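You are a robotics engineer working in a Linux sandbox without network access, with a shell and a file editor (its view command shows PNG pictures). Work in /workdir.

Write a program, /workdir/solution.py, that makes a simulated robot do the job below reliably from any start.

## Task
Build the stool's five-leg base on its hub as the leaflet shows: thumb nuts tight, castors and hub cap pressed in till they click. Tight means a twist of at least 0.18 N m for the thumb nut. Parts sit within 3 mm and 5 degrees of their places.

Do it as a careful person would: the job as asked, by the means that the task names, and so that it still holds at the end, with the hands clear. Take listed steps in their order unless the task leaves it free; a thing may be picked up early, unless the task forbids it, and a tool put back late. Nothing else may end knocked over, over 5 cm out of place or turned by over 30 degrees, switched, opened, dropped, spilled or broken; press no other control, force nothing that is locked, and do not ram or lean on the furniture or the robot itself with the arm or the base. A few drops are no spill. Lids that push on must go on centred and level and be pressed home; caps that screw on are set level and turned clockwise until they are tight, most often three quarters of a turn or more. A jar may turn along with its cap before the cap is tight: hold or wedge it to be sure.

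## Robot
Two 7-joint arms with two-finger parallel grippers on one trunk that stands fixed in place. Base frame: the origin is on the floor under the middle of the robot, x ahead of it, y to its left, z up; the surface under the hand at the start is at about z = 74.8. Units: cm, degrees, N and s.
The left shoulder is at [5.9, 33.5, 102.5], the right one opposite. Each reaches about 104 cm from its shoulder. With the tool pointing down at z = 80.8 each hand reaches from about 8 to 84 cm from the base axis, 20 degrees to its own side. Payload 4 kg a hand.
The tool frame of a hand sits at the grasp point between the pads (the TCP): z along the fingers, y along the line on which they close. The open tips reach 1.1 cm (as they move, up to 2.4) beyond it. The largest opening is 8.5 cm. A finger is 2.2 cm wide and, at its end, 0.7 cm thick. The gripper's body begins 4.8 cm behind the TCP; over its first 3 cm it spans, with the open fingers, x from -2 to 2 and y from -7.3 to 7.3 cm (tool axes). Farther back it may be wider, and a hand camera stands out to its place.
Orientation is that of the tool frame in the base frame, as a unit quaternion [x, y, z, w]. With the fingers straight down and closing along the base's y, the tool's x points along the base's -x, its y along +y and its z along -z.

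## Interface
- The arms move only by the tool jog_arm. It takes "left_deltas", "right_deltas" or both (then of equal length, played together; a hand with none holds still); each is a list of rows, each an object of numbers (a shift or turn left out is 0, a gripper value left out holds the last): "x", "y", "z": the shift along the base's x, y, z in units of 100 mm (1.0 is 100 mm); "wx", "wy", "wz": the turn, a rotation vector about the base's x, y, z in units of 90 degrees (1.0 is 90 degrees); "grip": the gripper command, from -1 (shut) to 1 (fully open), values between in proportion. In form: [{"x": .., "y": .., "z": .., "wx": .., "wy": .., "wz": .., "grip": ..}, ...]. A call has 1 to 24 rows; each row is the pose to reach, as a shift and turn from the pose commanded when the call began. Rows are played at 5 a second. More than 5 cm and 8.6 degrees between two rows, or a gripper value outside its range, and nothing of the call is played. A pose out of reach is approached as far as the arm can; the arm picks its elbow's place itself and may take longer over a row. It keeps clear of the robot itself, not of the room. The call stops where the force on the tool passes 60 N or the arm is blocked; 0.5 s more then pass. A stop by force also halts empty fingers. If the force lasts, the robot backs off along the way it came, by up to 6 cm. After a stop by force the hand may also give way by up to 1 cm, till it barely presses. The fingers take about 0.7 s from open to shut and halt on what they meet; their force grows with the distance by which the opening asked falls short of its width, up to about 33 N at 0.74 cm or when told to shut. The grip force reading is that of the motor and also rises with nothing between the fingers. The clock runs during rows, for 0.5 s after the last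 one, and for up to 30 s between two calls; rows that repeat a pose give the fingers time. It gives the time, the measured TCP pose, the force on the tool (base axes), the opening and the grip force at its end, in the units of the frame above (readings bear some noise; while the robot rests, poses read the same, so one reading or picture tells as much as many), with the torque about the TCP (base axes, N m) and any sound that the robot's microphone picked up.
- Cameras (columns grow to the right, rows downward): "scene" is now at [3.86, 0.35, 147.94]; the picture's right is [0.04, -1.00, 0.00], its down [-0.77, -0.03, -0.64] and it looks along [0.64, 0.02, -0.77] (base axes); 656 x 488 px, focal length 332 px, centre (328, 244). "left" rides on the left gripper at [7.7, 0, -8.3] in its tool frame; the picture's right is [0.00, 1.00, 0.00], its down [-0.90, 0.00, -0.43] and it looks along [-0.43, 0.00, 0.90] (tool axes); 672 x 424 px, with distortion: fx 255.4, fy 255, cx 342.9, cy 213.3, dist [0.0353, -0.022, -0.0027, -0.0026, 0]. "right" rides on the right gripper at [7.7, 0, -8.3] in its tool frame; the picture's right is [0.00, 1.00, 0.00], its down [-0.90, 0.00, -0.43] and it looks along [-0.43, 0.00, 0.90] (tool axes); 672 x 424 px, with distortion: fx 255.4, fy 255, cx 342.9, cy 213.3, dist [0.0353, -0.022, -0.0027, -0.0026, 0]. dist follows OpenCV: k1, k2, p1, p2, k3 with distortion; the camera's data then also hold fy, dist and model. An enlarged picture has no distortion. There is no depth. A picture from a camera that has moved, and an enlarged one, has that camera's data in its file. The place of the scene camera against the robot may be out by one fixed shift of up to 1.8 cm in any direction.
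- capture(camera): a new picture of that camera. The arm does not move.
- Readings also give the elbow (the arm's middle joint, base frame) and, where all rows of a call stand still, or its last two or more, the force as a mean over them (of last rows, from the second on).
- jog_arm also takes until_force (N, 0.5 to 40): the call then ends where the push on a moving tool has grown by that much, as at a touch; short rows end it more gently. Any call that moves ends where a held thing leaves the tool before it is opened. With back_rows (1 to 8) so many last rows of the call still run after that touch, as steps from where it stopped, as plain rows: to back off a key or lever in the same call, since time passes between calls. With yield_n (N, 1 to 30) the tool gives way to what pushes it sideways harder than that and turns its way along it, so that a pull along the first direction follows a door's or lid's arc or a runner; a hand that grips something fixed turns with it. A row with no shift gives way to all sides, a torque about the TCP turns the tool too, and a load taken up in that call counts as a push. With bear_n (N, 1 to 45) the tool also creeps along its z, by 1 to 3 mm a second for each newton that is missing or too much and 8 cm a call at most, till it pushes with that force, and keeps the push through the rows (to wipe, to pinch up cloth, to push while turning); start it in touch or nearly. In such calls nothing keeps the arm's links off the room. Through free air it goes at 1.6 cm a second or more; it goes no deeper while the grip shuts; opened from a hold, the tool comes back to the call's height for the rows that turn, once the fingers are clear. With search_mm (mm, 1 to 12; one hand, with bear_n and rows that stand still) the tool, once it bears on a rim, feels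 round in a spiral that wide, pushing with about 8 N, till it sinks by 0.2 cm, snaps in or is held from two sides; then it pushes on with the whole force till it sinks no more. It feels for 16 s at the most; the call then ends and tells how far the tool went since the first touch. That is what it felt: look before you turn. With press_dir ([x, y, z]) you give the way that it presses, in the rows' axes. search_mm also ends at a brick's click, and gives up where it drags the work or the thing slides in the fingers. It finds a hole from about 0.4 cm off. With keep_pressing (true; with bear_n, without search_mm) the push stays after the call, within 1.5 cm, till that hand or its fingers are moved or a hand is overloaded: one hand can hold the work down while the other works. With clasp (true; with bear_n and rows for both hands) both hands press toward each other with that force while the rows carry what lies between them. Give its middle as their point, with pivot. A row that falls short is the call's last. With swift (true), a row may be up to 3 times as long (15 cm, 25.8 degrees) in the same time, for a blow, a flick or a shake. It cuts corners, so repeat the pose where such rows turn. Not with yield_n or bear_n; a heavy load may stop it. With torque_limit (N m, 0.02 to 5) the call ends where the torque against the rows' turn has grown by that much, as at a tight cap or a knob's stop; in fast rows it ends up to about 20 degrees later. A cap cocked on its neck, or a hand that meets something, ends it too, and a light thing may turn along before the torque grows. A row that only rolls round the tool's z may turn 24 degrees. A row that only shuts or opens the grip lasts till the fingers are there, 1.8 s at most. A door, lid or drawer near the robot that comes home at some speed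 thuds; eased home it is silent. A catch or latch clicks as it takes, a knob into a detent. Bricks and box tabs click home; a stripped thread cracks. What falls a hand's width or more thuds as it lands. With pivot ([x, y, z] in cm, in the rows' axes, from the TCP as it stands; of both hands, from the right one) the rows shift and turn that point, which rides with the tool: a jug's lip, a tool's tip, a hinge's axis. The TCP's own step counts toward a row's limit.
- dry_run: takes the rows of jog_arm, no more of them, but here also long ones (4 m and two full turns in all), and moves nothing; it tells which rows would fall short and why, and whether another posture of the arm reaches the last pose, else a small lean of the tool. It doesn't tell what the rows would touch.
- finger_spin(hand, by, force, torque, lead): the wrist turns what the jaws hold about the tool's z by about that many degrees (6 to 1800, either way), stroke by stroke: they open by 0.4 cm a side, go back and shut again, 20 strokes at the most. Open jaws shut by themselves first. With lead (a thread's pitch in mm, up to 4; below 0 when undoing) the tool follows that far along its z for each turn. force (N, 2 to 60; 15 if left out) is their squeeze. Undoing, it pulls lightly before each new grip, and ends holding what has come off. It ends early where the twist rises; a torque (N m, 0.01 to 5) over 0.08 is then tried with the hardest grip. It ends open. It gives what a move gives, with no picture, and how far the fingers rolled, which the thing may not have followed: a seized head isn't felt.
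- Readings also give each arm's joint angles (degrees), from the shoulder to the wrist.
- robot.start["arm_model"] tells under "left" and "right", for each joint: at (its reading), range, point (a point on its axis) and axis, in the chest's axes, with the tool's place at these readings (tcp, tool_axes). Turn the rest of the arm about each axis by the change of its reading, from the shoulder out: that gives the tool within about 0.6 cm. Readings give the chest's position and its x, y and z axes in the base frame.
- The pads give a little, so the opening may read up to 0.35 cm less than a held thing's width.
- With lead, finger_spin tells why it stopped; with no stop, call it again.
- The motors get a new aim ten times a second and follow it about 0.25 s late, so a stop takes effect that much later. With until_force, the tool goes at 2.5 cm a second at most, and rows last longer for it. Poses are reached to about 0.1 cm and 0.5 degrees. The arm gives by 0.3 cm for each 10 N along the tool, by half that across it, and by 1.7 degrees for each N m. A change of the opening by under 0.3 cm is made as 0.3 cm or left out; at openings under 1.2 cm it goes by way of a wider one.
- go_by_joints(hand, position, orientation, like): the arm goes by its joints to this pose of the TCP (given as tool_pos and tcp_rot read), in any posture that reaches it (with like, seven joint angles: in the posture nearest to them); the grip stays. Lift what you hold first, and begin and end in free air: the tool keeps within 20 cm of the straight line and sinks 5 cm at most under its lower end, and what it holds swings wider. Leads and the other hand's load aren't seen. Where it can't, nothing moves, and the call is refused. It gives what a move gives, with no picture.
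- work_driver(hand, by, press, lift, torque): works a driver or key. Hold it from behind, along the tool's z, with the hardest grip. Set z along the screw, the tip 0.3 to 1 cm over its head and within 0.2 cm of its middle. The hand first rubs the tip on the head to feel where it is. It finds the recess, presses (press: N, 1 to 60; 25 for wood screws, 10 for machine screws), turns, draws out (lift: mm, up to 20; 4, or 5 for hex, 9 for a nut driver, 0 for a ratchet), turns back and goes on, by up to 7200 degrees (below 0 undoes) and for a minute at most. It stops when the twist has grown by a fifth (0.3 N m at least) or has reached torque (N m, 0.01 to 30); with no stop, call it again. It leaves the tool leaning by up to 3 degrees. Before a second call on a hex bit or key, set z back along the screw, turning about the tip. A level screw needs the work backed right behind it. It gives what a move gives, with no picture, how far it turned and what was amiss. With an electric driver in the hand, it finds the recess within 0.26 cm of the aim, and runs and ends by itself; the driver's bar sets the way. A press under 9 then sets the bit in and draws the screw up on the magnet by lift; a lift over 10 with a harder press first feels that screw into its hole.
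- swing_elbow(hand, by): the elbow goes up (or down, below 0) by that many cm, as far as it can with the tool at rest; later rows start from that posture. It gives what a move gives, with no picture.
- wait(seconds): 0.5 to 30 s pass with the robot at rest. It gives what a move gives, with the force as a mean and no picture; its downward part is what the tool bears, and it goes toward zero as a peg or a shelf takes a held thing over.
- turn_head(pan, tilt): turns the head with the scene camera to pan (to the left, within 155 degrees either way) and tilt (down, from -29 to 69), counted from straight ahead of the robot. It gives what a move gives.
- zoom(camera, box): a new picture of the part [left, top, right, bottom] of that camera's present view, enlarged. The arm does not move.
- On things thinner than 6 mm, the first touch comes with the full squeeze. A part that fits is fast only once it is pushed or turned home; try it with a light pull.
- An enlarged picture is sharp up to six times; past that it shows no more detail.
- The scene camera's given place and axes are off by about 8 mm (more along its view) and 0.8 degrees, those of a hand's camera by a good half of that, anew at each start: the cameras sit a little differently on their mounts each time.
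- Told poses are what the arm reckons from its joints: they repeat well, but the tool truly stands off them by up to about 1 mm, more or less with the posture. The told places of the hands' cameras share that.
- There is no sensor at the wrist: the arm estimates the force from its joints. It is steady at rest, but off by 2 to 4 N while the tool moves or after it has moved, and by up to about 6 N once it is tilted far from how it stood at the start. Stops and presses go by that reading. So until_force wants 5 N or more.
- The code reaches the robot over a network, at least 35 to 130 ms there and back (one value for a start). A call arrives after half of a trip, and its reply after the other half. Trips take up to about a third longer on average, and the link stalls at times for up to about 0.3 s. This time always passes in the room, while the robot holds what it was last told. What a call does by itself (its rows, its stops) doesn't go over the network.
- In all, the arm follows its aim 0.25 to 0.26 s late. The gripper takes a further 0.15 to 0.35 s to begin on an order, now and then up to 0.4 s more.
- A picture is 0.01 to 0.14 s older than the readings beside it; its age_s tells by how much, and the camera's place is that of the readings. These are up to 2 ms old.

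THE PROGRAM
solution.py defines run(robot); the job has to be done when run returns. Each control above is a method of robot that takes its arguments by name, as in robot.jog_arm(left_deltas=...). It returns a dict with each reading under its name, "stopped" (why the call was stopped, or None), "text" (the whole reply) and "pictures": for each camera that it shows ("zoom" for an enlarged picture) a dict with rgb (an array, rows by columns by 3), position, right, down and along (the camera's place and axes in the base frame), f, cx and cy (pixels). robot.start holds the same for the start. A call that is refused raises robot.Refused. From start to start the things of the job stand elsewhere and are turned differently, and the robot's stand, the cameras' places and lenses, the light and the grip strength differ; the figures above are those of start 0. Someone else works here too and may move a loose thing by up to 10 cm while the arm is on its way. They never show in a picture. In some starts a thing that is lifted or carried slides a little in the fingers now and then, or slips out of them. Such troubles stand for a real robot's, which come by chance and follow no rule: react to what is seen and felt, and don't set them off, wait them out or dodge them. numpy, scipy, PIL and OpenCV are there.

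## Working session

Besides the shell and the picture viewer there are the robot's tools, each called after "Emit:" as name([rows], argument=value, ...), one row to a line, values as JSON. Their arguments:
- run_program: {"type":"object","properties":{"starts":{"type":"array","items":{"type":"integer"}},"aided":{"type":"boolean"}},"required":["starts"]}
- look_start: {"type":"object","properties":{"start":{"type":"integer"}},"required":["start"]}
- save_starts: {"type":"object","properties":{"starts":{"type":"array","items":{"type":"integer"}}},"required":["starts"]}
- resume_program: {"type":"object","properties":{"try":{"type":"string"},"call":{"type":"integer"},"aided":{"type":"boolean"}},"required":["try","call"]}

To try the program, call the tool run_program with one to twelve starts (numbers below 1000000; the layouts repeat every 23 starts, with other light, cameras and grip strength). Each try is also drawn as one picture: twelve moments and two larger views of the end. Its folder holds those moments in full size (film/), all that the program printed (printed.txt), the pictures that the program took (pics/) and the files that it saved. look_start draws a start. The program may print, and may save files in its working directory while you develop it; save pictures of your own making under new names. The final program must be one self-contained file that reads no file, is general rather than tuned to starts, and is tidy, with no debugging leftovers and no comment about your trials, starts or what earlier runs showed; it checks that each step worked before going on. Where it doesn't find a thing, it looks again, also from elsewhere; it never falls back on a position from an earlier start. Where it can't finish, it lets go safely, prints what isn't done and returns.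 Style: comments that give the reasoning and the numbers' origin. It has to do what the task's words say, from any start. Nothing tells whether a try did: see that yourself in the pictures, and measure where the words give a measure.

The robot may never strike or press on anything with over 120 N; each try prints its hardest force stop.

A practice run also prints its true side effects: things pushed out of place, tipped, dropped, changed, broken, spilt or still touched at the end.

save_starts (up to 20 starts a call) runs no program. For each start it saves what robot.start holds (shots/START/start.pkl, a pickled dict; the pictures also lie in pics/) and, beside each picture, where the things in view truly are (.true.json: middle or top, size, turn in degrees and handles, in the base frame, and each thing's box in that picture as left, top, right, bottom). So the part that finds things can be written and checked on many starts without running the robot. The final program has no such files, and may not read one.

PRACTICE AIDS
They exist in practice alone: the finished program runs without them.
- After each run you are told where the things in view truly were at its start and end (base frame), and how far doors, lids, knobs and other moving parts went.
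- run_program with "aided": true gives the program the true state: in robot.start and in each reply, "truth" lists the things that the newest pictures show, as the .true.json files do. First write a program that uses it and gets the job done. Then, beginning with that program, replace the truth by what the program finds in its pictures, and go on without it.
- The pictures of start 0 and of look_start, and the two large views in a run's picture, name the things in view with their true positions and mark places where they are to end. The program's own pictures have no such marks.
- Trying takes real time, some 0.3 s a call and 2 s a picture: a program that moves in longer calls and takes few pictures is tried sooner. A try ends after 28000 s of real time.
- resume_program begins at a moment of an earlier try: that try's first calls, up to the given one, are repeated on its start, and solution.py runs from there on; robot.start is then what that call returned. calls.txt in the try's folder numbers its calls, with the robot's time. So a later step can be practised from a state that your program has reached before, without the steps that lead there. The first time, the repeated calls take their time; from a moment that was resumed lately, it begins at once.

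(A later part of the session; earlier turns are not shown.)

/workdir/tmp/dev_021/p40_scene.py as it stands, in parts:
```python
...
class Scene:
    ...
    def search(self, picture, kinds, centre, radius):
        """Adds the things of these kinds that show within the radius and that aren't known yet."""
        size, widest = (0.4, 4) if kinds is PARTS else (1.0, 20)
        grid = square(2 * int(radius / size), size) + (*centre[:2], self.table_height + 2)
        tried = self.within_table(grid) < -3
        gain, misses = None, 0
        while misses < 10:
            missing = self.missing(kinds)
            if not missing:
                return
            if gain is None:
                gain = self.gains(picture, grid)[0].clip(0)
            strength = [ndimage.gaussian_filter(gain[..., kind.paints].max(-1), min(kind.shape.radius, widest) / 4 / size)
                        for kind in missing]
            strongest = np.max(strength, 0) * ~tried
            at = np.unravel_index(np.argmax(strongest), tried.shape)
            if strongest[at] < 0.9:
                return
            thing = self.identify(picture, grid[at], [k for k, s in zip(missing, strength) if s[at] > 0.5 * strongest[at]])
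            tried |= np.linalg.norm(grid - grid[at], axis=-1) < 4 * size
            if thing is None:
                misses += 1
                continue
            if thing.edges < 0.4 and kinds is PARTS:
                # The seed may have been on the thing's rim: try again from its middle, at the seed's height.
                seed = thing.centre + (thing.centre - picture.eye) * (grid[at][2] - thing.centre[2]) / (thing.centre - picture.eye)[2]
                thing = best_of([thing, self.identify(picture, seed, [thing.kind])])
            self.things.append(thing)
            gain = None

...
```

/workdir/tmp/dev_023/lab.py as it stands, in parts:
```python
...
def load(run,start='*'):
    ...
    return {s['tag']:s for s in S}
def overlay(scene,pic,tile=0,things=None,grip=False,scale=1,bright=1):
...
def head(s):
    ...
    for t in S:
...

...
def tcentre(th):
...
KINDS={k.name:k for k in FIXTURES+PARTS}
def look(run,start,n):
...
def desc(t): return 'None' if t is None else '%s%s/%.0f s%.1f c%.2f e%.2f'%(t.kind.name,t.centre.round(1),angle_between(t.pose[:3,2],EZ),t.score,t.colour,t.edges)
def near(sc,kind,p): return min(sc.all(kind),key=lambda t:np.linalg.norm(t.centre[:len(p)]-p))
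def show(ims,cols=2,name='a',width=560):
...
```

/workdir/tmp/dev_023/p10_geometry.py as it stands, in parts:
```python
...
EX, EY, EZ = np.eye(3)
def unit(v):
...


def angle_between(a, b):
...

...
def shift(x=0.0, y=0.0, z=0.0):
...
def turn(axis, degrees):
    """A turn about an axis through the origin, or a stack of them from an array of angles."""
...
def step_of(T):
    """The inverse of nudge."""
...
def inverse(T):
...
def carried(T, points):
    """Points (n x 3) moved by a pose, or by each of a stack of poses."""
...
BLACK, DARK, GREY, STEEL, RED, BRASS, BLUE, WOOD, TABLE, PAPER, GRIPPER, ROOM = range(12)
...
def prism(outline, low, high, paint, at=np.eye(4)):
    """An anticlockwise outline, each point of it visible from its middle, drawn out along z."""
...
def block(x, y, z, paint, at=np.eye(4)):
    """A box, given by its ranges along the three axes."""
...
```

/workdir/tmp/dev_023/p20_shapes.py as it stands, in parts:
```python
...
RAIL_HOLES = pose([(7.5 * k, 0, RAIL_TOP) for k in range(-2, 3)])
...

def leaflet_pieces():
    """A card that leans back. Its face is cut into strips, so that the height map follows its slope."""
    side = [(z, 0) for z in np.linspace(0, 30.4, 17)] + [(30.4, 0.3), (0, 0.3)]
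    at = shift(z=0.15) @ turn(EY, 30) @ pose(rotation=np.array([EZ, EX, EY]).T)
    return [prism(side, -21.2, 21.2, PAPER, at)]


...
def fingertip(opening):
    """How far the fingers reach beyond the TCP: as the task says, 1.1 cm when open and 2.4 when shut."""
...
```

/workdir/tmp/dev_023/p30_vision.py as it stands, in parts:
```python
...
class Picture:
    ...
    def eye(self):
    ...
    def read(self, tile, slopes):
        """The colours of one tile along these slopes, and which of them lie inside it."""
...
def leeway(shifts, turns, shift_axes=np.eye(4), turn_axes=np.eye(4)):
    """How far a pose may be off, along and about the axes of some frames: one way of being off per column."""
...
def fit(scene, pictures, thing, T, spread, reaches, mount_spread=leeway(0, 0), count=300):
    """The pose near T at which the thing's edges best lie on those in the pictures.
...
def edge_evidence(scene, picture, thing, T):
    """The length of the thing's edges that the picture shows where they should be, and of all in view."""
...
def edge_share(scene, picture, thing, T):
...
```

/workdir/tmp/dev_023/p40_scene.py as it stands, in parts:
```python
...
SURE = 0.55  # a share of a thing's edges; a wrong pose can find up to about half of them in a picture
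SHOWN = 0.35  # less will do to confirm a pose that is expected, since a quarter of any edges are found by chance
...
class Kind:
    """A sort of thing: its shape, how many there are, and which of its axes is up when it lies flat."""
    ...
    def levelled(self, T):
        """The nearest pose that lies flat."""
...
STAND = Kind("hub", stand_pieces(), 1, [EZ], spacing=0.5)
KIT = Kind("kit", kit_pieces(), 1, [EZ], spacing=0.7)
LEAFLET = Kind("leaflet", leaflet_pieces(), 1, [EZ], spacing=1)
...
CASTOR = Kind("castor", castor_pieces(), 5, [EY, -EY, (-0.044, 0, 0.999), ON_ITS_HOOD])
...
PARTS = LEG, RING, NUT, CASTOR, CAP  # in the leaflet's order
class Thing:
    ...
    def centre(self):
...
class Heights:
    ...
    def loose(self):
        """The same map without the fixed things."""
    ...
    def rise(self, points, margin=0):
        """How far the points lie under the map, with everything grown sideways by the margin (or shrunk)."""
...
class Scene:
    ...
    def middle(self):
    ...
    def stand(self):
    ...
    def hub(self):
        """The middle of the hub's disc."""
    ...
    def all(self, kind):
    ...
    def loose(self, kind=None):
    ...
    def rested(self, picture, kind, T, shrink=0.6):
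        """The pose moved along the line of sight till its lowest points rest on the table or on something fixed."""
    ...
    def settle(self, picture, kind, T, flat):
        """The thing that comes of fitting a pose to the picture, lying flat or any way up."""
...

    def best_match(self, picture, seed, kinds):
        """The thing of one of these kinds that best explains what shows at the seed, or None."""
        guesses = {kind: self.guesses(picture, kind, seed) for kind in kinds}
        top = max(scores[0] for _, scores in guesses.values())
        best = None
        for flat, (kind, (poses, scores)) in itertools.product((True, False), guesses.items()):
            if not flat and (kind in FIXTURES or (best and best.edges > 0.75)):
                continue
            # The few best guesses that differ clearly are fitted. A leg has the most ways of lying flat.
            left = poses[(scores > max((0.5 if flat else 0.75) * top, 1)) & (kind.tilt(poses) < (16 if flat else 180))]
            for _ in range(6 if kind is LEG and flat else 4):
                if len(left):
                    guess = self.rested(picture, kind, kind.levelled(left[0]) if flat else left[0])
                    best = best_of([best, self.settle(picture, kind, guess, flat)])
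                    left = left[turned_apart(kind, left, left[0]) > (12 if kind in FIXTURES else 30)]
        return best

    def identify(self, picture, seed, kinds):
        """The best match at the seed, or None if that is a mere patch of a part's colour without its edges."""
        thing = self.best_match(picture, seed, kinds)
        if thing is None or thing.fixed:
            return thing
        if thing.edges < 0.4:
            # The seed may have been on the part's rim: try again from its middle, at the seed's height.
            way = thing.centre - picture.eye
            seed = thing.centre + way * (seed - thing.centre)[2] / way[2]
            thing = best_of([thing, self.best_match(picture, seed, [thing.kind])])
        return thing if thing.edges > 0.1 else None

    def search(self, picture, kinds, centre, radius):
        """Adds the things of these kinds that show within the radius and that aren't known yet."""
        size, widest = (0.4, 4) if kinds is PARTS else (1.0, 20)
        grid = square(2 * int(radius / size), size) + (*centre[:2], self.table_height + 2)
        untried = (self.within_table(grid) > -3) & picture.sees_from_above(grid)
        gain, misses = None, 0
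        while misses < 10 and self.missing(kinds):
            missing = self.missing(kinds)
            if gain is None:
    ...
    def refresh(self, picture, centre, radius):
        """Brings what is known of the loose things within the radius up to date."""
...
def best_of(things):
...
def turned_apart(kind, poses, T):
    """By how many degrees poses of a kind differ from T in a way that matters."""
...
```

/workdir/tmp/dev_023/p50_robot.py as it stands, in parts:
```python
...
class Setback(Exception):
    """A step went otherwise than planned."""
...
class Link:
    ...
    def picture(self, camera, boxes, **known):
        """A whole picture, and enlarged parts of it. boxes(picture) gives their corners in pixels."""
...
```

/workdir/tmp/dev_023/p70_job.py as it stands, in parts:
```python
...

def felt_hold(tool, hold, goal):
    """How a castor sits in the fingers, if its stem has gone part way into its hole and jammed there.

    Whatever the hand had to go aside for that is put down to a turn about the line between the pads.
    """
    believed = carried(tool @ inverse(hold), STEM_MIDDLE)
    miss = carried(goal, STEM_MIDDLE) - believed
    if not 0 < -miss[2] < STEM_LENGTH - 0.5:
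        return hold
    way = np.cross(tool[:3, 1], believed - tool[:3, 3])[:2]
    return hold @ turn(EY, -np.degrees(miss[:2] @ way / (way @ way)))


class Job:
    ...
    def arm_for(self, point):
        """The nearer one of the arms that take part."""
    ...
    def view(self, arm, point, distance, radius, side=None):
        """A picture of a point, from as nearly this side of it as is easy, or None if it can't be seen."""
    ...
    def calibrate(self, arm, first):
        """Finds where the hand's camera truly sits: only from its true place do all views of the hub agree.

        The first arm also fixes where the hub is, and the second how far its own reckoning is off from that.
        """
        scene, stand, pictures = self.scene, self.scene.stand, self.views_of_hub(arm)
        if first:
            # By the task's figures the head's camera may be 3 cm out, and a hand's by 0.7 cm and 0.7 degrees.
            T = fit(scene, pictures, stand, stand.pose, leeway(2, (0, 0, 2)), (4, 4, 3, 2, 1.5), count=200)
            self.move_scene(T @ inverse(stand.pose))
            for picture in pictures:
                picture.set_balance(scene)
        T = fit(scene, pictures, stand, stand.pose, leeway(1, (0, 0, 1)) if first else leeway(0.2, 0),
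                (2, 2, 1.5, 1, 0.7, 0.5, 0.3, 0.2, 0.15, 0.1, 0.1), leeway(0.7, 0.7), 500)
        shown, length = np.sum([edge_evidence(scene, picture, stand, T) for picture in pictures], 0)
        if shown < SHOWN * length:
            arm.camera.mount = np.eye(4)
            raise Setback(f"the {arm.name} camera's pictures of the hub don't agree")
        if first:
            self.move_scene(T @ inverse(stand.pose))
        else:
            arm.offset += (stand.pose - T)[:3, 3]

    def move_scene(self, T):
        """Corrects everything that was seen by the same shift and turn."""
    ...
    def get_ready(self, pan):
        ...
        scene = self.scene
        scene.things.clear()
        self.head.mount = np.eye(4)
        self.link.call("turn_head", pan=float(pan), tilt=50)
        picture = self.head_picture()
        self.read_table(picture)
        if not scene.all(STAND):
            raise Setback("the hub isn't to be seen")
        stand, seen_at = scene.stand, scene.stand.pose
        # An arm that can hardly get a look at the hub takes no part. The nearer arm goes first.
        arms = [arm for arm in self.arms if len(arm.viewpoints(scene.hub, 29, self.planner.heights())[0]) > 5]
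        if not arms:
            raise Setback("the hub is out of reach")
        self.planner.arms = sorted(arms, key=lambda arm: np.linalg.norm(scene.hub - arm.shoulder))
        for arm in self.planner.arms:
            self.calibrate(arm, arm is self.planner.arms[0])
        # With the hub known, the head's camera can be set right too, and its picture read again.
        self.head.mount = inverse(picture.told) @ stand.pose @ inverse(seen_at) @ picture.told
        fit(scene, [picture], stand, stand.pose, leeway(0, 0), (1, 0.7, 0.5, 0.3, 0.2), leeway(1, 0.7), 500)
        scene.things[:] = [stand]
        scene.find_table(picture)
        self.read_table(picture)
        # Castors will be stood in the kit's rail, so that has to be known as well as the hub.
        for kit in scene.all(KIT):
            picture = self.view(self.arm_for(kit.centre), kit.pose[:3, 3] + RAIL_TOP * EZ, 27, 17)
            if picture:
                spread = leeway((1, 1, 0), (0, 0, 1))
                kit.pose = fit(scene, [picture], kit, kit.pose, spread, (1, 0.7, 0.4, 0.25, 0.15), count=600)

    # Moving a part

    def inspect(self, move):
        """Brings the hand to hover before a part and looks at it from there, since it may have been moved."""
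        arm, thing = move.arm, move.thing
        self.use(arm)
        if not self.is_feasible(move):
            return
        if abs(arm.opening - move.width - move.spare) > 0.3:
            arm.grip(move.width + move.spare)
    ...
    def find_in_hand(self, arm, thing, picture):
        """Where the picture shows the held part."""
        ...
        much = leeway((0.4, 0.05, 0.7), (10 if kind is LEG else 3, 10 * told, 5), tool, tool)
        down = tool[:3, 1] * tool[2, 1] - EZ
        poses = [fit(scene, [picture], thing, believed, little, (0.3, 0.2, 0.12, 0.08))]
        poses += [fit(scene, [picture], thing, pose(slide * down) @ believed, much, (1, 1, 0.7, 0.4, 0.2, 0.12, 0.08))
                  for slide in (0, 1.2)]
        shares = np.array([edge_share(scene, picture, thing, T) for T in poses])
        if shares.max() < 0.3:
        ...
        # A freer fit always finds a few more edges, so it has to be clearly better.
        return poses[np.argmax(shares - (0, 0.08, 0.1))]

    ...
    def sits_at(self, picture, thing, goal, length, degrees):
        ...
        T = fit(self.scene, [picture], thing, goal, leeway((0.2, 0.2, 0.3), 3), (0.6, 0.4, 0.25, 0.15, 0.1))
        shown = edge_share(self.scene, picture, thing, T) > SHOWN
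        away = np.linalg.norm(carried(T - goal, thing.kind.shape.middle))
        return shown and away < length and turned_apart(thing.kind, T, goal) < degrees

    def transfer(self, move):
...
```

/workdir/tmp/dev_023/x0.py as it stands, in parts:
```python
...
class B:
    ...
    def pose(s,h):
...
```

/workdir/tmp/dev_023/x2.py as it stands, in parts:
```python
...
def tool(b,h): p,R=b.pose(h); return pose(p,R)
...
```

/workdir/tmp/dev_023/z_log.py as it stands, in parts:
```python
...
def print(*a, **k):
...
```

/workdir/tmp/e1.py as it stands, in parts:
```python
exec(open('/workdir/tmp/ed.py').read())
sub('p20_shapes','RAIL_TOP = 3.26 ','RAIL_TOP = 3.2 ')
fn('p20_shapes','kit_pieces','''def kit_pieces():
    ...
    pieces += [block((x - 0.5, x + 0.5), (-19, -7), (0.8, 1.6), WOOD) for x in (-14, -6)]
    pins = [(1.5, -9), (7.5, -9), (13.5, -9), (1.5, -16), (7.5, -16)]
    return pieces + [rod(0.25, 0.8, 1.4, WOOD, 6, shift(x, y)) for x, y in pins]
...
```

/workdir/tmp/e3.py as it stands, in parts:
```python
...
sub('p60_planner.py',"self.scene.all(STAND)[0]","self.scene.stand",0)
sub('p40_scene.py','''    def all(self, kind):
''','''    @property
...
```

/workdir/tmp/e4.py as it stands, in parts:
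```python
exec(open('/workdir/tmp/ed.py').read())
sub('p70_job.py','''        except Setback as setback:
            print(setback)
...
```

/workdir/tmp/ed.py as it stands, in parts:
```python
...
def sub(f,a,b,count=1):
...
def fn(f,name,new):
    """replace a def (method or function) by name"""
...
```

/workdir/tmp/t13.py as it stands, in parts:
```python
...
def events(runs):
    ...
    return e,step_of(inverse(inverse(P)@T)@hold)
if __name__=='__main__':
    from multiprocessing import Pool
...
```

View /workdir/tmp/a.png

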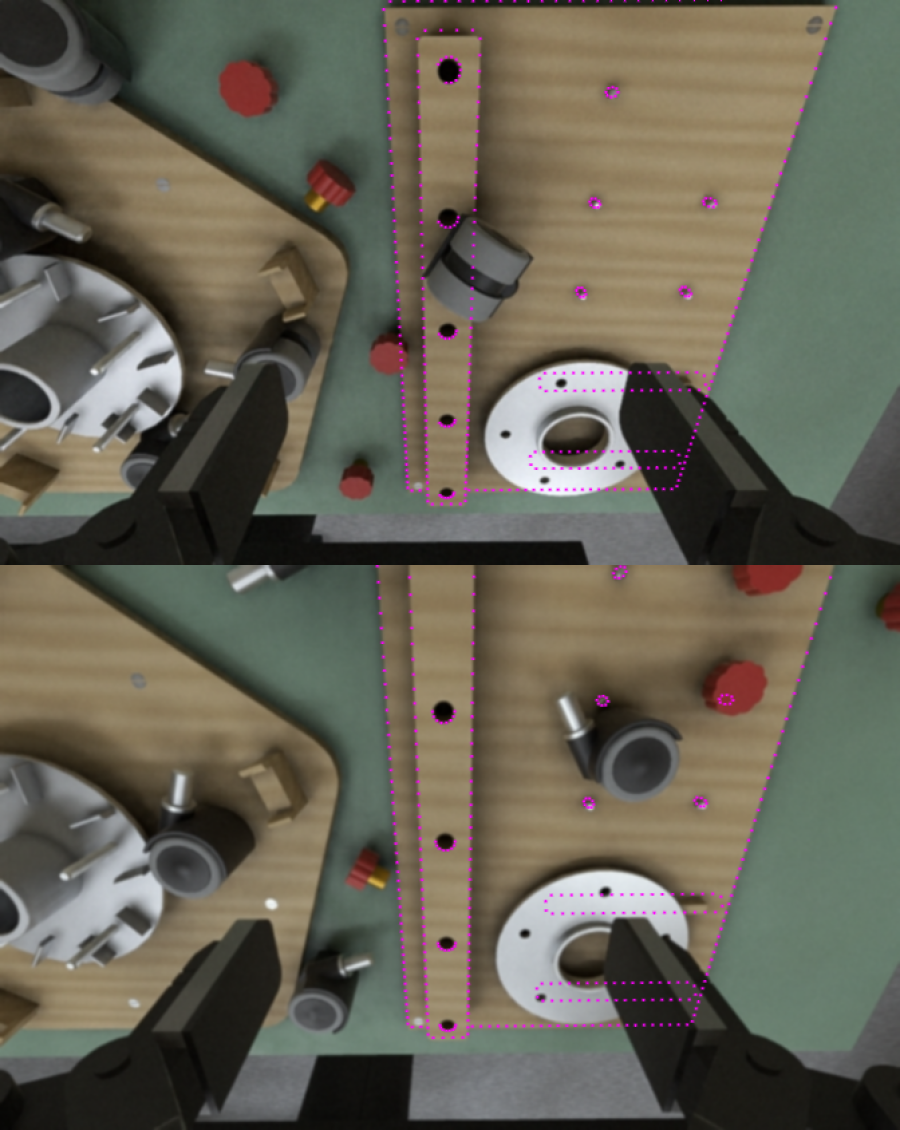

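```bash
cd /workdir && sed -i "s/'p20_shapes'/'p20_shapes.py'/; s/(1.5, -9), (7.5, -9), (13.5, -9), (1.5, -16), (7.5, -16)/(1.6, -9), (7.7, -9), (13.8, -9), (1.6, -16), (7.7, -16)/" tmp/e1.py && python tmp/e1.py; grep -h -o -E "new [a-z ]+\[[^]]*\]/[0-9]+ e0.([0-2][0-9]|3[0-5])" runs/02[1-3]_start*/log.txt | sed -E 's/ +/ /g' | awk '{printf "%s; ",$0} END{print ""}' | cut -c1-5000; cat > tmp/k3.py <<'E'
exec(open('dev/lab.py').read())
ims=[]
for s,n,n2 in ((79,788,792),(73,804,813),(73,300,304)):
    sc,pic,d=look(23,s,n); sc2,_,_=look(23,s,n2)
    th=[t for t in sc2.all(CASTOR) if t.centre[0]>84]; print([desc(t) for t in th])
    ims.append(overlay(sc,pic,0,th+sc.all(LEAFLET),bright=1.2))
show(ims,2)
E
python tmp/k3.py; grep -n "new castor\[\(8[5-9]\|9\)" runs/023_start73/log.txt | head -5 | cut -c1-150
```

```text
new clamp ring[56.4 -2.8 82.8]/44 e0.24; new clamp ring[ 41.3 -52. 76.8]/174 e0.01; new castor[ 50.3 -50.5 76.1]/81 e0.35; new clamp ring[ 41.8 -40.1 75.3]/180 e0.29; new clamp ring[ 41.3 -39.8 76.1]/0 e0.30; new clamp ring[ 54.8 -44.6 77.5]/9 e0.02; new clamp ring[ 44.4 -33.5 76.3]/0 e0.29; new clamp ring[ 44.6 -34.4 76.3]/0 e0.31; new castor[46.1 -6.2 77. ]/70 e0.32; new clamp ring[ 44.6 -37.1 76.1]/0 e0.27; new castor[ 90.5 -11.9 80.7]/90 e0.11; new castor[ 90.7 -12. 81.4]/90 e0.16; new castor[ 89.4 -10.9 86.4]/102 e0.34; new castor[85.6 36.3 81.4]/90 e0.20; new castor[ 90.7 -12. 81.4]/90 e0.15; new castor[ 90.7 -12. 81.4]/90 e0.14; new castor[ 90.8 -11.9 81.2]/90 e0.14; new castor[ 90.7 -12. 81.4]/90 e0.15; new castor[ 90.9 -11.9 81.3]/90 e0.13; new castor[ 90.6 -12. 81.5]/90 e0.14; new castor[ 90.8 -12. 81.3]/90 e0.15; new castor[ 90.9 -11.9 81.2]/90 e0.14; new castor[ 90.7 -11.9 81.4]/90 e0.15; new castor[ 90.7 -11.8 81.3]/90 e0.13; new castor[ 90.8 -11.9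 81.3]/90 e0.14; new castor[ 90.6 -12. 81.4]/90 e0.15; new castor[ 90.8 -11.8 81.2]/90 e0.15; new castor[ 90.7 -12. 81.3]/90 e0.15; new castor[ 90.7 -12. 81.3]/90 e0.13; new castor[ 90.5 -12. 81.6]/90 e0.14; new castor[ 90.7 -12. 81.4]/90 e0.13; new castor[ 90.6 -12. 81.4]/90 e0.14; new castor[ 90.6 -11.9 81.4]/90 e0.13; new castor[ 90.9 -11.8 81.1]/90 e0.15; new castor[ 70.8 -21.3 77.8]/47 e0.20; new castor[ 86.2 -13.6 82. ]/86 e0.29; new clamp ring[ 46.3 -40.6 76.2]/180 e0.28; new castor[ 45.8 -34.1 78.5]/49 e0.25; new clamp ring[ 46.3 -40.6 76.2]/180 e0.30; new leg[59.1 28.3 78.6]/126 e0.23; new castor[56.1 27.8 76.9]/122 e0.19; new castor[60.9 28.3 77.1]/105 e0.25; new castor[56. 30.5 76.8]/129 e0.33; new castor[ 85. -19.7 76.9]/90 e0.15; new castor[70.9 58.3 77.7]/166 e0.27; new castor[74.8 56.7 78.3]/70 e0.26; new castor[ 42.8 -38.2 76.2]/47 e0.29; 
['castor[ 86.2 -13.6  82. ]/86 s0.0 c0.00 e0.29']
['castor[85.6 36.3 81.4]/90 s0.0 c0.00 e0.20']
['castor[ 90.5 -11.9  80.7]/90 s0.0 c0.00 e0.11']
196:#804 t2313    refresh 1s new castor[85.6 36.3 81.4]/90 e0.20
```

View /workdir/tmp/a.png

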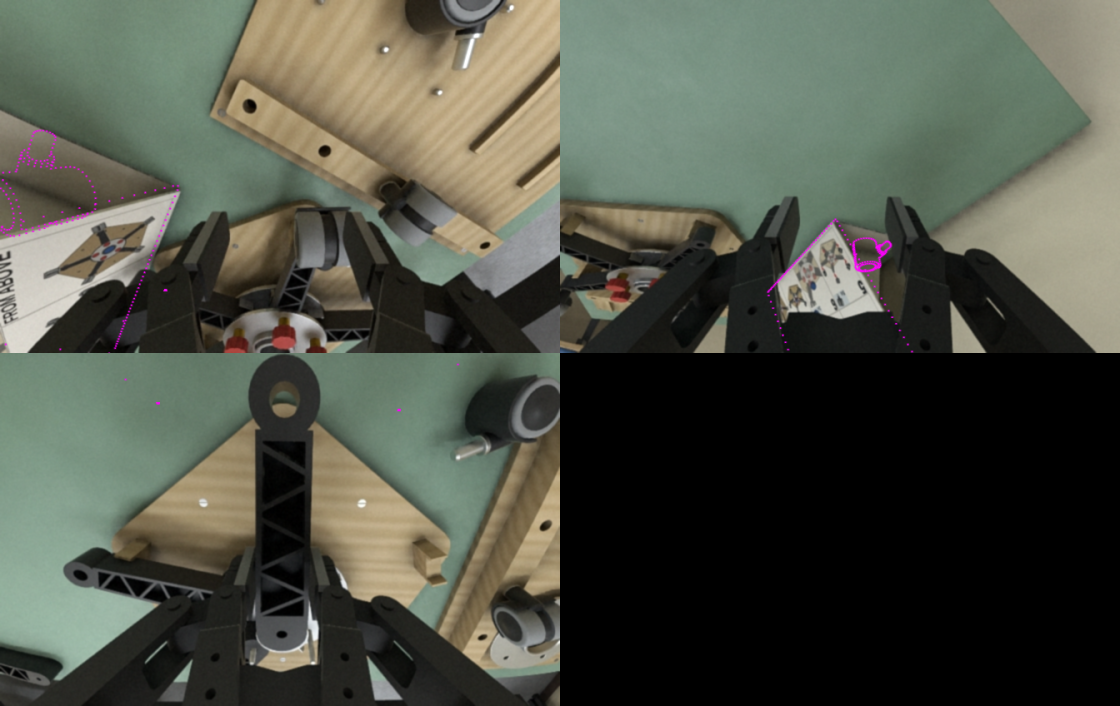

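```bash
cd /workdir && cat > tmp/k9.py <<'E'
exec(open('dev/lab.py').read())
best=[]
for f in sorted(glob.glob('runs/023_start73/look*.pkl'))[20:]:
    d=pickle.load(open(f,'rb'))
    if d['tool'] is None: continue
    L=next(T for k,T,*_ in d['things'] if k=='leaflet'); s=d['tiles'][0]
    e=carried(inverse(L),np.array(s['position'])); w=unit(carried(L,(10,np.sign(e[1])*18,3))-s['position'])
    if abs(e[1])>28: best.append((angle_between(w,np.array(s['along']))-e[0]*.5,int(f[-8:-4]),e.round()))
best.sort(key=lambda b:b[0]); print(best[:8])
ims=[]
TRY=Kind('t',[block((0,18),(-21.2,21.2),(0,.2),PAPER)],1,[EZ],spacing=1)
for b in best[:8:2]:
    sc,pic,d=look(23,73,b[1]); L=sc.all(LEAFLET)[0]
    ims.append(overlay(sc,pic,0,[L,Thing(TRY,L.pose)],bright=1.2))
print(L.pose[:3,3],sc.table)
show(ims,2)
E
python tmp/k9.py
```

```text
[(np.float64(29.68513867209452), 804, array([-18.,  52.,  23.])), (np.float64(30.24111531194747), 256, array([ -2., -53.,  24.])), (np.float64(30.379025750113872), 1420, array([ -2., -53.,  24.])), (np.float64(30.439594652328633), 1196, array([ -2., -53.,  24.])), (np.float64(30.440048643813647), 1117, array([ -2., -52.,  24.])), (np.float64(30.454450114298393), 1078, array([ -2., -53.,  24.])), (np.float64(30.46556278727763), 1157, array([ -2., -53.,  24.])), (np.float64(30.503273380396077), 1273, array([ -2., -53.,  24.]))]
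[80.7  12.15 74.07] [[ 32.82 -50.43]
 [103.99 -50.48]
 [104.08  69.8 ]
 [ 32.9   69.85]]
```

View /workdir/tmp/a.png

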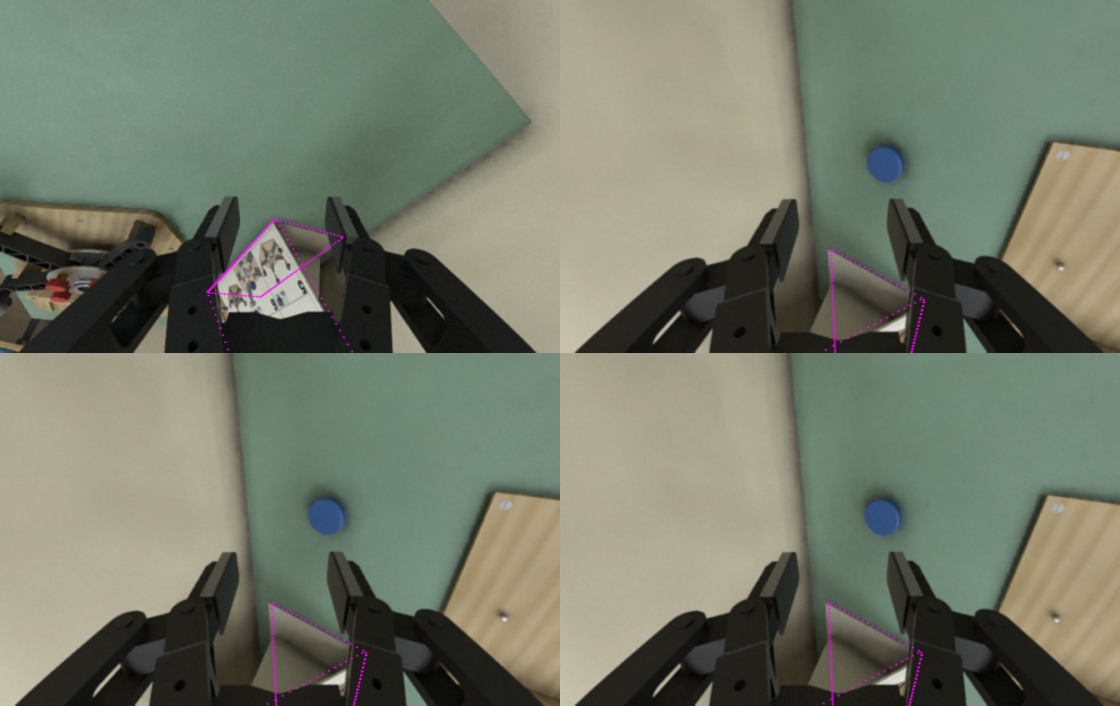

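```bash
cd /workdir && cat > tmp/e2.py <<'E'
exec(open('/workdir/tmp/ed.py').read())
fn('p20_shapes.py','leaflet_pieces','''def leaflet_pieces():
    """A card on a stand that leans back. Its face is cut into strips, so that the height map follows its slope."""
    side = [*np.linspace((0.15, 0), (26.5, 15.2), 17), (26.3, 15.5), (0, 18)]
    return [prism(side, -21.2, 21.2, PAPER, pose(rotation=np.array([EZ, EX, EY]).T))]
''')
# calibration
sub('p70_job.py','''            self.move_scene(T @ inverse(stand.pose))
            for picture''','''            self.move_hub(T)
            for picture''')
sub('p70_job.py','''            self.move_scene(T @ inverse(stand.pose))
        else''','''            self.move_hub(T)
        else''')
fn('p70_job.py','move_scene','''    def move_hub(self, T):
        """Corrects the hub's pose. What the head saw along with it is off by the same shift, but hardly turned."""
        scene = self.scene
        way = T[:3, 3] - scene.hub
        for thing in scene.things:
            thing.pose = T if thing.kind is STAND else pose(way) @ thing.pose
        scene.table, scene.table_height = scene.table + way[:2], scene.table_height + way[2]

    def measure(self, kit):
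        """Castors will be stood in the kit's rail, so that has to be known as well as the hub."""
        arm, halves = self.arm_for(kit.centre), (kit.pose @ RAIL_HOLES[[1, 3]])[:, :3, 3]
        pictures = list(filter(None, (self.view(arm, half, 26, 15) for half in halves)))
        if pictures:
            spread = leeway((1, 1, 0), (0, 0, 1))
            kit.pose = fit(self.scene, pictures, kit, kit.pose, spread, (2, 1.4, 1, 0.7, 0.4, 0.25, 0.15), count=600)
            if not shows_at(self.scene, pictures, kit, kit.pose):
                raise Setback("the kit isn't where the head saw it")
''')
sub('p70_job.py','''        shown, length = np.sum([edge_evidence(scene, picture, stand, T) for picture in pictures], 0)
        if shown < SHOWN * length:
''','''        if not shows_at(scene, pictures, stand, T):
''')
sub('p70_job.py','''def felt_hold(''','''def shows_at(scene, pictures, thing, T):
    """Whether the pictures together confirm that a thing is at a pose."""
    shown, length = np.sum([edge_evidence(scene, picture, thing, T) for picture in pictures], 0)
    return shown > SHOWN * length


def felt_hold(''')
sub('p70_job.py','''        shown = edge_share(self.scene, picture, thing, T) > SHOWN
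        away = np.linalg.norm(carried(T - goal, thing.kind.shape.middle))
        return shown and away < length and turned_apart(thing.kind, T, goal) < degrees
''','''        away, turned = np.linalg.norm(carried(T - goal, thing.kind.shape.middle)), turned_apart(thing.kind, T, goal)
        return away < length and turned < degrees and shows_at(self.scene, [picture], thing, T)
''')
sub('p70_job.py','stand, seen_at = scene.stand, scene.stand.pose','stand, seen_at = scene.stand, scene.hub')
sub('p70_job.py','''        self.head.mount = inverse(picture.told) @ stand.pose @ inverse(seen_at) @ picture.told
        fit(scene, [picture], stand, stand.pose, leeway(0, 0), (1, 0.7, 0.5, 0.3, 0.2), leeway(1, 0.7), 500)
''','''        self.head.mount = inverse(picture.told) @ pose(scene.hub - seen_at) @ picture.told
        fit(scene, [picture], stand, stand.pose, leeway(0, 0), (2, 1.4, 1, 0.7, 0.5, 0.3, 0.2), leeway(1, 0.7), 500)
''')
s=open('dev/p70_job.py').read(); a=s.index("        # Castors will be stood in the kit's rail, so that has"); b=s.index('\n    # Moving a part')
open('dev/p70_job.py','w').write(s[:a]+'''        for kit in scene.all(KIT):
            self.measure(kit)
'''+s[b:])
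sub('p40_scene.py','''        if thing is None or thing.fixed:
            return thing
        if thing.edges < 0.4:''','''        if thing is None:
            return None
        if thing.fixed:
            # The templates tell a fixture's turn only roughly, and its fit may have stuck at the wrong edges.
            turned = thing.pose @ turn(EZ, [-24.0, -12, 12, 24])
            return best_of([thing] + [self.settle(picture, thing.kind, T, True) for T in turned])
        if thing.edges < 0.4:''')
E
python tmp/e2.py; cat tmp/t6.py; sed -n 1,20p dev/p00_head.py
```

```text
import os; os.environ['OPENBLAS_NUM_THREADS']='1'
exec(open('/workdir/dev/lab.py').read())
cv2.setNumThreads(1)
def one(s):
    t0=time.time(); S,pic,tr,sc=survey0(s)
    fx=' '.join('%s %s %.0f c%.1f e%.2f'%(t.kind.name,t.pose[:2,3].round(0),heading(t.pose[:3,0]),t.colour,t.edges) for t in sc.things if t.fixed)
    pickle.dump(([(t.kind.name,t.pose,t.edges) for t in sc.things],sc.table,pic.balance),open(f'tmp/sv{s}.pkl','wb'))
    mont([top(sc,pic,c=(65,0),half=(40,65))],f'tmp/top{s}.png',1,1)
    return f'{s} t{time.time()-t0:.0f} n{len(sc.loose())} '+fx+''.join('\n     '+o for o in compare(sc,tr))
from multiprocessing import Pool
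for r in Pool(2).imap(one,[int(a) for a in sys.argv[1:]] or range(12)): print(r)
"""Builds the five-leg base of a stool on its hub: legs, clamp ring, thumb nuts, castors, hub cap.

The cameras give no depth, so every thing is a small painted mesh that is fitted to the pictures. The head
finds what is on the table; the hand cameras, set right on the hub, then look at each part before it is
taken, while it hangs over its place, and after it has been let go. A planner chooses one move at a time
from what was last seen. A part that lies wrongly, that somebody has moved or that has slipped out of
the fingers is therefore no special case: it is stood up on the way, in the kit's rail or on the table.
"""

import collections
import contextlib
import copy
import functools
import itertools

import cv2
import numpy as np
from scipy import ndimage
from scipy.linalg import block_diag
from scipy.spatial.transform import Rotation
```

```bash
cd /workdir && cat > tmp/e3.py <<'E'
exec(open('/workdir/tmp/ed.py').read())
sub('p40_scene.py','''    def best_match(self, picture, seed, kinds):
        """The thing of one of these kinds that best explains what shows at the seed, or None."""''','''    def best_match(self, picture, seed, kinds, aloft=False):
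        """The thing of one of these kinds that best explains what shows at the seed, or None.

        It is taken to rest on what lies along the line of sight or, if aloft, to be about as high as the seed.
        """''')
sub('p40_scene.py','''                    guess = self.rested(picture, kind, kind.levelled(left[0]) if flat else left[0])
''','''                    guess = kind.levelled(left[0]) if flat else left[0]
                    guess = guess if aloft else self.rested(picture, kind, guess)
''')
fn('p40_scene.py','identify','''    def identify(self, picture, seed, kinds):
        """The best match at the seed, or None if that is a mere patch of a part's colour without its edges."""
        def at_height(point, height):
            return point + (picture.eye - point) * (height - point[2]) / (picture.eye - point)[2]

        thing = self.best_match(picture, seed, kinds)
        if thing and thing.fixed:
            # The templates tell a fixture's turn only roughly, and its fit may have stuck at the wrong edges.
            turned = thing.pose @ turn(EZ, [-24.0, -12, 12, 24])
            return best_of([thing] + [self.settle(picture, thing.kind, T, True) for T in turned])
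        if thing and thing.edges < 0.4:
            # The seed may have been on the part's rim: try again from its middle.
            thing = best_of([thing, self.best_match(picture, at_height(thing.centre, seed[2]), [thing.kind])])
        # A part that was dropped may hang on the rail or the base, with its middle up to 10 cm over the table.
        for height in self.table_height + np.array([5.5, 9]):
            higher = at_height(seed, height)
            if kinds[0] in PARTS and not (thing and thing.edges > SURE) and self.ground.rise(higher, 3) > -4.5:
                thing = best_of([thing, self.best_match(picture, higher, kinds, aloft=True)])
        return thing if thing and thing.edges > 0.1 else None
''')
E
python tmp/e3.py; cat > tmp/k3.py <<'E'
exec(open('dev/lab.py').read())
for n,c,rad in ((782,None,65),(788,np.array([70.8,-21.3,77.8]),13)):
    sc,pic,d=look(23,79,n); t0=time.time()
    sc.refresh(pic,sc.middle if c is None else c,rad)
    print(n,time.time()-t0,[desc(t) for t in sc.loose(CASTOR)],[tcentre(t) for t in sc.loose(CASTOR)])
sc,pic,d=look(23,79,788); sc.things.remove(near(sc,CASTOR,(70.8,-21.3))); sc.refresh(pic,np.array([70.8,-21.3,77.8]),13); print([desc(t) for t in sc.loose(CASTOR)])
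E
python tmp/k3.py; python tmp/t6.py 2>&1 | cut -c1-170
```

```text
782 2.61210560798645 ['castor[ 59.9 -25.1  78.7]/3 s0.0 c0.00 e0.76', 'castor[ 70.2 -20.9  78.5]/47 s80.2 c2.18 e0.43', 'castor[ 67.2 -37.5  77. ]/90 s0.0 c0.00 e0.84'] [array([ 59.75, -25.08,  78.66]), array([ 70.2 , -21.01,  78.41]), array([ 67.31, -37.41,  76.96])]
788 0.8948202133178711 ['castor[ 67.2 -37.5  77. ]/90 s0.0 c0.00 e0.84', 'castor[ 66.2 -19.9  80.4]/3 s56.4 c1.05 e0.43', 'castor[ 59.9 -25.   78.6]/3 s122.8 c1.44 e0.73'] [array([ 67.31, -37.41,  76.96]), array([ 66.23, -19.98,  80.41]), array([ 59.73, -25.  ,  78.61])]
['castor[ 67.2 -37.5  77. ]/90 s0.0 c0.00 e0.84', 'castor[ 59.9 -25.   78.6]/3 s122.8 c1.44 e0.73', 'castor[ 66.5 -20.1  82.3]/39 s88.6 c0.97 e0.70']
0 t8 n17 hub [51.  4.] 0 c2.8 e0.51 kit [ 52. -21.] 0 c2.3 e0.65 leaflet [78.  4.] 0 c0.7 e0.50
     castor@[56.6, -19.3, 78.1] d[-0.3 -1.   0.9] tilt 44/4 dy 0 c2.4 e0.73
1 t9 n17 kit [ 53. -31.] 0 c2.4 e0.44 hub [52. -5.] 1 c2.5 e0.30 leaflet [80. -7.] 0 c0.8 e0.50
     clamp ring@[44.9, -43.4, 76.2] d[-0.6  0.7  0.9] tilt 7/7 dy 0 c2.6 e0.60
2 t10 n17 kit [ 48. -26.] 0 c2.4 e0.50 hub [46. -1.] 0 c2.7 e0.43 leaflet [72. -5.] -1 c0.9 e0.52
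3 t9 n17 kit [ 53. -20.] -1 c2.5 e0.53 hub [52.  5.] -2 c2.6 e0.35 leaflet [80.  5.] -1 c0.8 e0.60
     thumb nut@[69.2, -30.2, 76.0] d[ 0.8 -0.3 -0.8] tilt 0/0 dy 0 c3.0 e0.89
     thumb nut@[68.4, -39.5, 76.0] d[ 0.7 -0.5 -0.8] tilt 0/0 dy 0 c2.9 e0.91
4 t11 n17 hub [56. 10.] -1 c2.8 e0.47 kit [ 57. -14.] -1 c2.3 e0.77 leaflet [82. 13.] -2 c0.8 e0.64
5 t10 n17 kit [ 64. -27.] -0 c2.4 e0.49 hub [62. -2.] 0 c2.7 e0.57 leaflet [89. -5.] 2 c0.8 e0.85
6 t9 n17 kit [ 47. -25.] 0 c2.4 e0.70 hub [46. -1.] -0 c2.8 e0.60 leaflet [73.  1.] 2 c0.8 e0.93
7 t8 n17 kit [62. -9.] -0 c2.3 e0.65 hub [61. 15.] -0 c2.7 e0.49 leaflet [84. 25.] -5 c0.9 e0.69
8 t9 n17 kit [ 52. -25.] 1 c2.3 e0.52 hub [50.  1.] 3 c2.7 e0.37 leaflet [78.  2.] 2 c0.8 e0.55
     clamp ring@[41.3, -35.2, 76.2] d[-1.1  0.9  1.9] tilt 0/0 dy 0 c2.6 e0.58
9 t10 n17 kit [ 55. -25.] 1 c2.1 e0.54 hub [54. -1.] -1 c2.6 e0.34 leaflet [80. -2.] 0 c0.8 e0.49
     leg@[74.4, 29.2, 75.2] d[-0.7 -0.5  0.6] tilt 7/0 dy -3 c2.1 e0.67
     castor@[44.4, -23.7, 78.1] d[-0.8  0.5  0.5] tilt 47/5 dy 0 c2.0 e0.49
10 t9 n17 kit [ 62. -26.] -1 c2.2 e0.62 hub [61. -1.] -1 c2.6 e0.30 leaflet [81.  8.] 0 c1.1 e0.48
11 t8 n17 kit [ 64. -27.] -0 c2.3 e0.66 hub [62. -2.] -0 c2.6 e0.56 leaflet [89. -7.] -3 c0.8 e0.75
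```

```bash
cd /workdir && cat > tmp/e4.py <<'E'
exec(open('/workdir/tmp/ed.py').read())
sub('p70_job.py','''        down = tool[:3, 1] * tool[2, 1] - EZ
        poses = [fit(scene, [picture], thing, believed, little, (0.3, 0.2, 0.12, 0.08))]
        poses += [fit(scene, [picture], thing, pose(slide * down) @ believed, much, (1, 1, 0.7, 0.4, 0.2, 0.12, 0.08))
                  for slide in (0, 1.2)]
''','''        changes = [np.eye(4), pose(1.2 * (tool[:3, 1] * tool[2, 1] - EZ))]
        if kind is CASTOR and told:
            # A push on its stem turns it easily, and its wheel then looks much the same as before.
            pads = tool @ shift(z=fingertip(arm.opening) - 0.8)
            changes.extend(pads @ turn(EY, [15.0, -15, 30, -30, 45, -45]) @ inverse(pads))
        poses = [fit(scene, [picture], thing, believed, little, (0.3, 0.2, 0.12, 0.08))]
        poses += [fit(scene, [picture], thing, T @ believed, much, (1, 1, 0.7, 0.4, 0.2, 0.12, 0.08)) for T in changes]
''')
sub('p70_job.py','''        return poses[np.argmax(shares - (0, 0.08, 0.1))]''','''        return poses[np.argmax(shares - np.minimum(0.08 * np.arange(len(poses)), 0.1))]''')
E
python tmp/e4.py
cat > tmp/t14.py <<'E'
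exec(open('/workdir/tmp/t13.py').read().split("if __name__")[0])
def two(e):
    r,s,n,name,old,tr=e
    sc,pic,d=look(r,s,n); T=d['tool']; t=min([t for t in sc.all(KINDS[name])],key=lambda t:np.linalg.norm(t.centre-T[:3,3]))
    hold=inverse(t.pose)@T; arm=types.SimpleNamespace(tool=T,hold=hold,opening=d['opening']); job=types.SimpleNamespace(scene=sc)
    try: P=Job.find_in_hand(job,arm,t,pic)
    except Setback: return e,None,0,0,0
    return e,step_of(inverse(inverse(P)@T)@hold),edge_share(sc,pic,t,P),angle_between(P[:3,2],EZ),d['opening']
from multiprocessing import Pool
E=[e for e in events(sys.argv[1:]) if e[1]!=81 and e[3]=='castor']; print(len(E)); S=[]
for e,new,share,tilt,w in Pool(3).imap(two,E):
    S.append(share)
    if new is None or share<.5 or np.linalg.norm((new-e[4])[3:])>3: print(e[:3],'w',w,'old',e[4],'new',new,'share %.2f tilt %.0f'%(share,tilt),e[5],flush=True)
print(np.percentile(S,[1,5,25,50,75]))
E
time python tmp/t14.py 21 22 23 | sed -E 's/ +/ /g'
```

```text
344
(21, 23, 738) w 4.28 old [ 0.17 -0.03 0.01 -0.23 -0.36 -0.94] new [ 0.17 -0.03 0.01 -0.23 -0.34 -0.94] share 0.47 tilt 1 [-0.08 0.14 0.05]/0
(21, 37, 664) w 4.29 old [ 0.14 -0.01 -0.04 -0.03 0.5 -1.3 ] new [ 0.14 -0.01 -0.04 -0.02 0.5 -1.32] share 0.46 tilt 1 [-0.17 0.06 0.01]/2
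(21, 37, 802) w 4.85 old [-0.12 -0.08 -0.1 -0.31 -0.32 -2.02] new [-0.18 -0.05 -0.1 -1.64 -3.13 -3.48] share 0.69 tilt 4 [-0.03 0.25 -0.15]/1
(21, 42, 688) w 4.84 old [ 0.07 -0.02 0.03 -0.33 -0.16 0.41] new [ 0.07 -0.02 0.03 -0.33 -0.16 0.41] share 0.49 tilt 0 [ 0.11 0.13 -0.17]/1
(21, 42, 847) w 4.84 old [-0.02 -0.02 -0.05 0.06 0.09 0.58] new [-0.02 -0.02 -0.05 0.05 0.06 0.56] share 0.49 tilt 0 [ 0.07 0.06 -0.13]/0
(22, 49, 107) w 4.81 old [ 0.06 -0.01 0.01 0.11 -0.56 -0.59] new [ 0.03 -0.12 0.16 -2.05 8.01 -4.05] share 0.60 tilt 9 [-0. -0.21 0.14]/3
(22, 49, 115) w 4.81 old [ 0.06 -0.01 -0. -0.02 0.18 -0.33] new [ 0.06 -0.02 -0.01 -0.08 0.24 -0.38] share 0.48 tilt 0 [-0.01 -0.29 0.08]/3
(22, 53, 746) w 4.79 old [ 0.03 0.01 0.03 -0.07 0.12 1.7 ] new [ 0.03 0.02 0.03 -0.08 0.06 1.66] share 0.45 tilt 1 [ 0.13 0.1 -0.04]/1
(22, 61, 112) w 4.84 old [ 0.09 -0.03 0.03 -0.18 -0.28 0.13] new [ 0.09 -0.03 0.03 -0.18 -0.27 0.12] share 0.47 tilt 0 [-0.04 0.09 -0.23]/1
(22, 61, 640) w 4.36 old [-1. -0.08 0.64 0.25 15.23 6.9 ] new [ 0.19 -0.07 0.02 -0.42 -1.75 0.35] share 0.40 tilt 2 [ 0.38 -0.19 -0.14]/6
(22, 61, 652) w 4.36 old [ 0.35 -0.01 -0.11 0.16 -6.96 0.12] new [ 0.53 -0.06 -0.12 -1.47 -13.88 7.09] share 0.86 tilt 76 [ 0.06 -0.24 -0.26]/76
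(22, 61, 694) w 4.44 old [-0.35 0.05 -0.26 0.38 -4.19 -2.55] new [ 0.27 -0. -0.5 0.51 -19.91 -0.31] share 0.43 tilt 22 [0.05 0.29 0.25]/29
(22, 61, 702) w 4.4 old [-0.02 -0.06 0.12 -0.5 0.14 0.77] new [-0.01 -0.06 0.11 -0.52 0.05 0.77] share 0.32 tilt 2 [-0.03 0.18 0.57]/33
(22, 61, 710) w 4.36 old [-0.39 0.07 0.78 1.18 2.85 0.3 ] new [ 1.19 -0.02 0.14 -1.43 -40.67 4.18] share 0.76 tilt 51 [-0.33 -1.49 0.29]/52
(23, 73, 140) w 4.6 old [ 0.1 0.02 0.07 0.18 -0.49 -1.75] new [ 0.67 -0. 0.03 0.07 -24.45 -0.62] share 0.67 tilt 23 [0.06 0.48 0.63]/23
(23, 73, 148) w 4.6 old [-0.05 -0.02 0.09 -0.16 0.52 1.09] new [ 0.69 -0.05 -0.06 -0.37 -26.48 0.68] share 0.57 tilt 30 [0.12 0.4 0.8 ]/29
[0.46 0.54 0.65 0.74 0.81]
real	0m41.324s
user	1m14.415s
sys	0m0.601s
```

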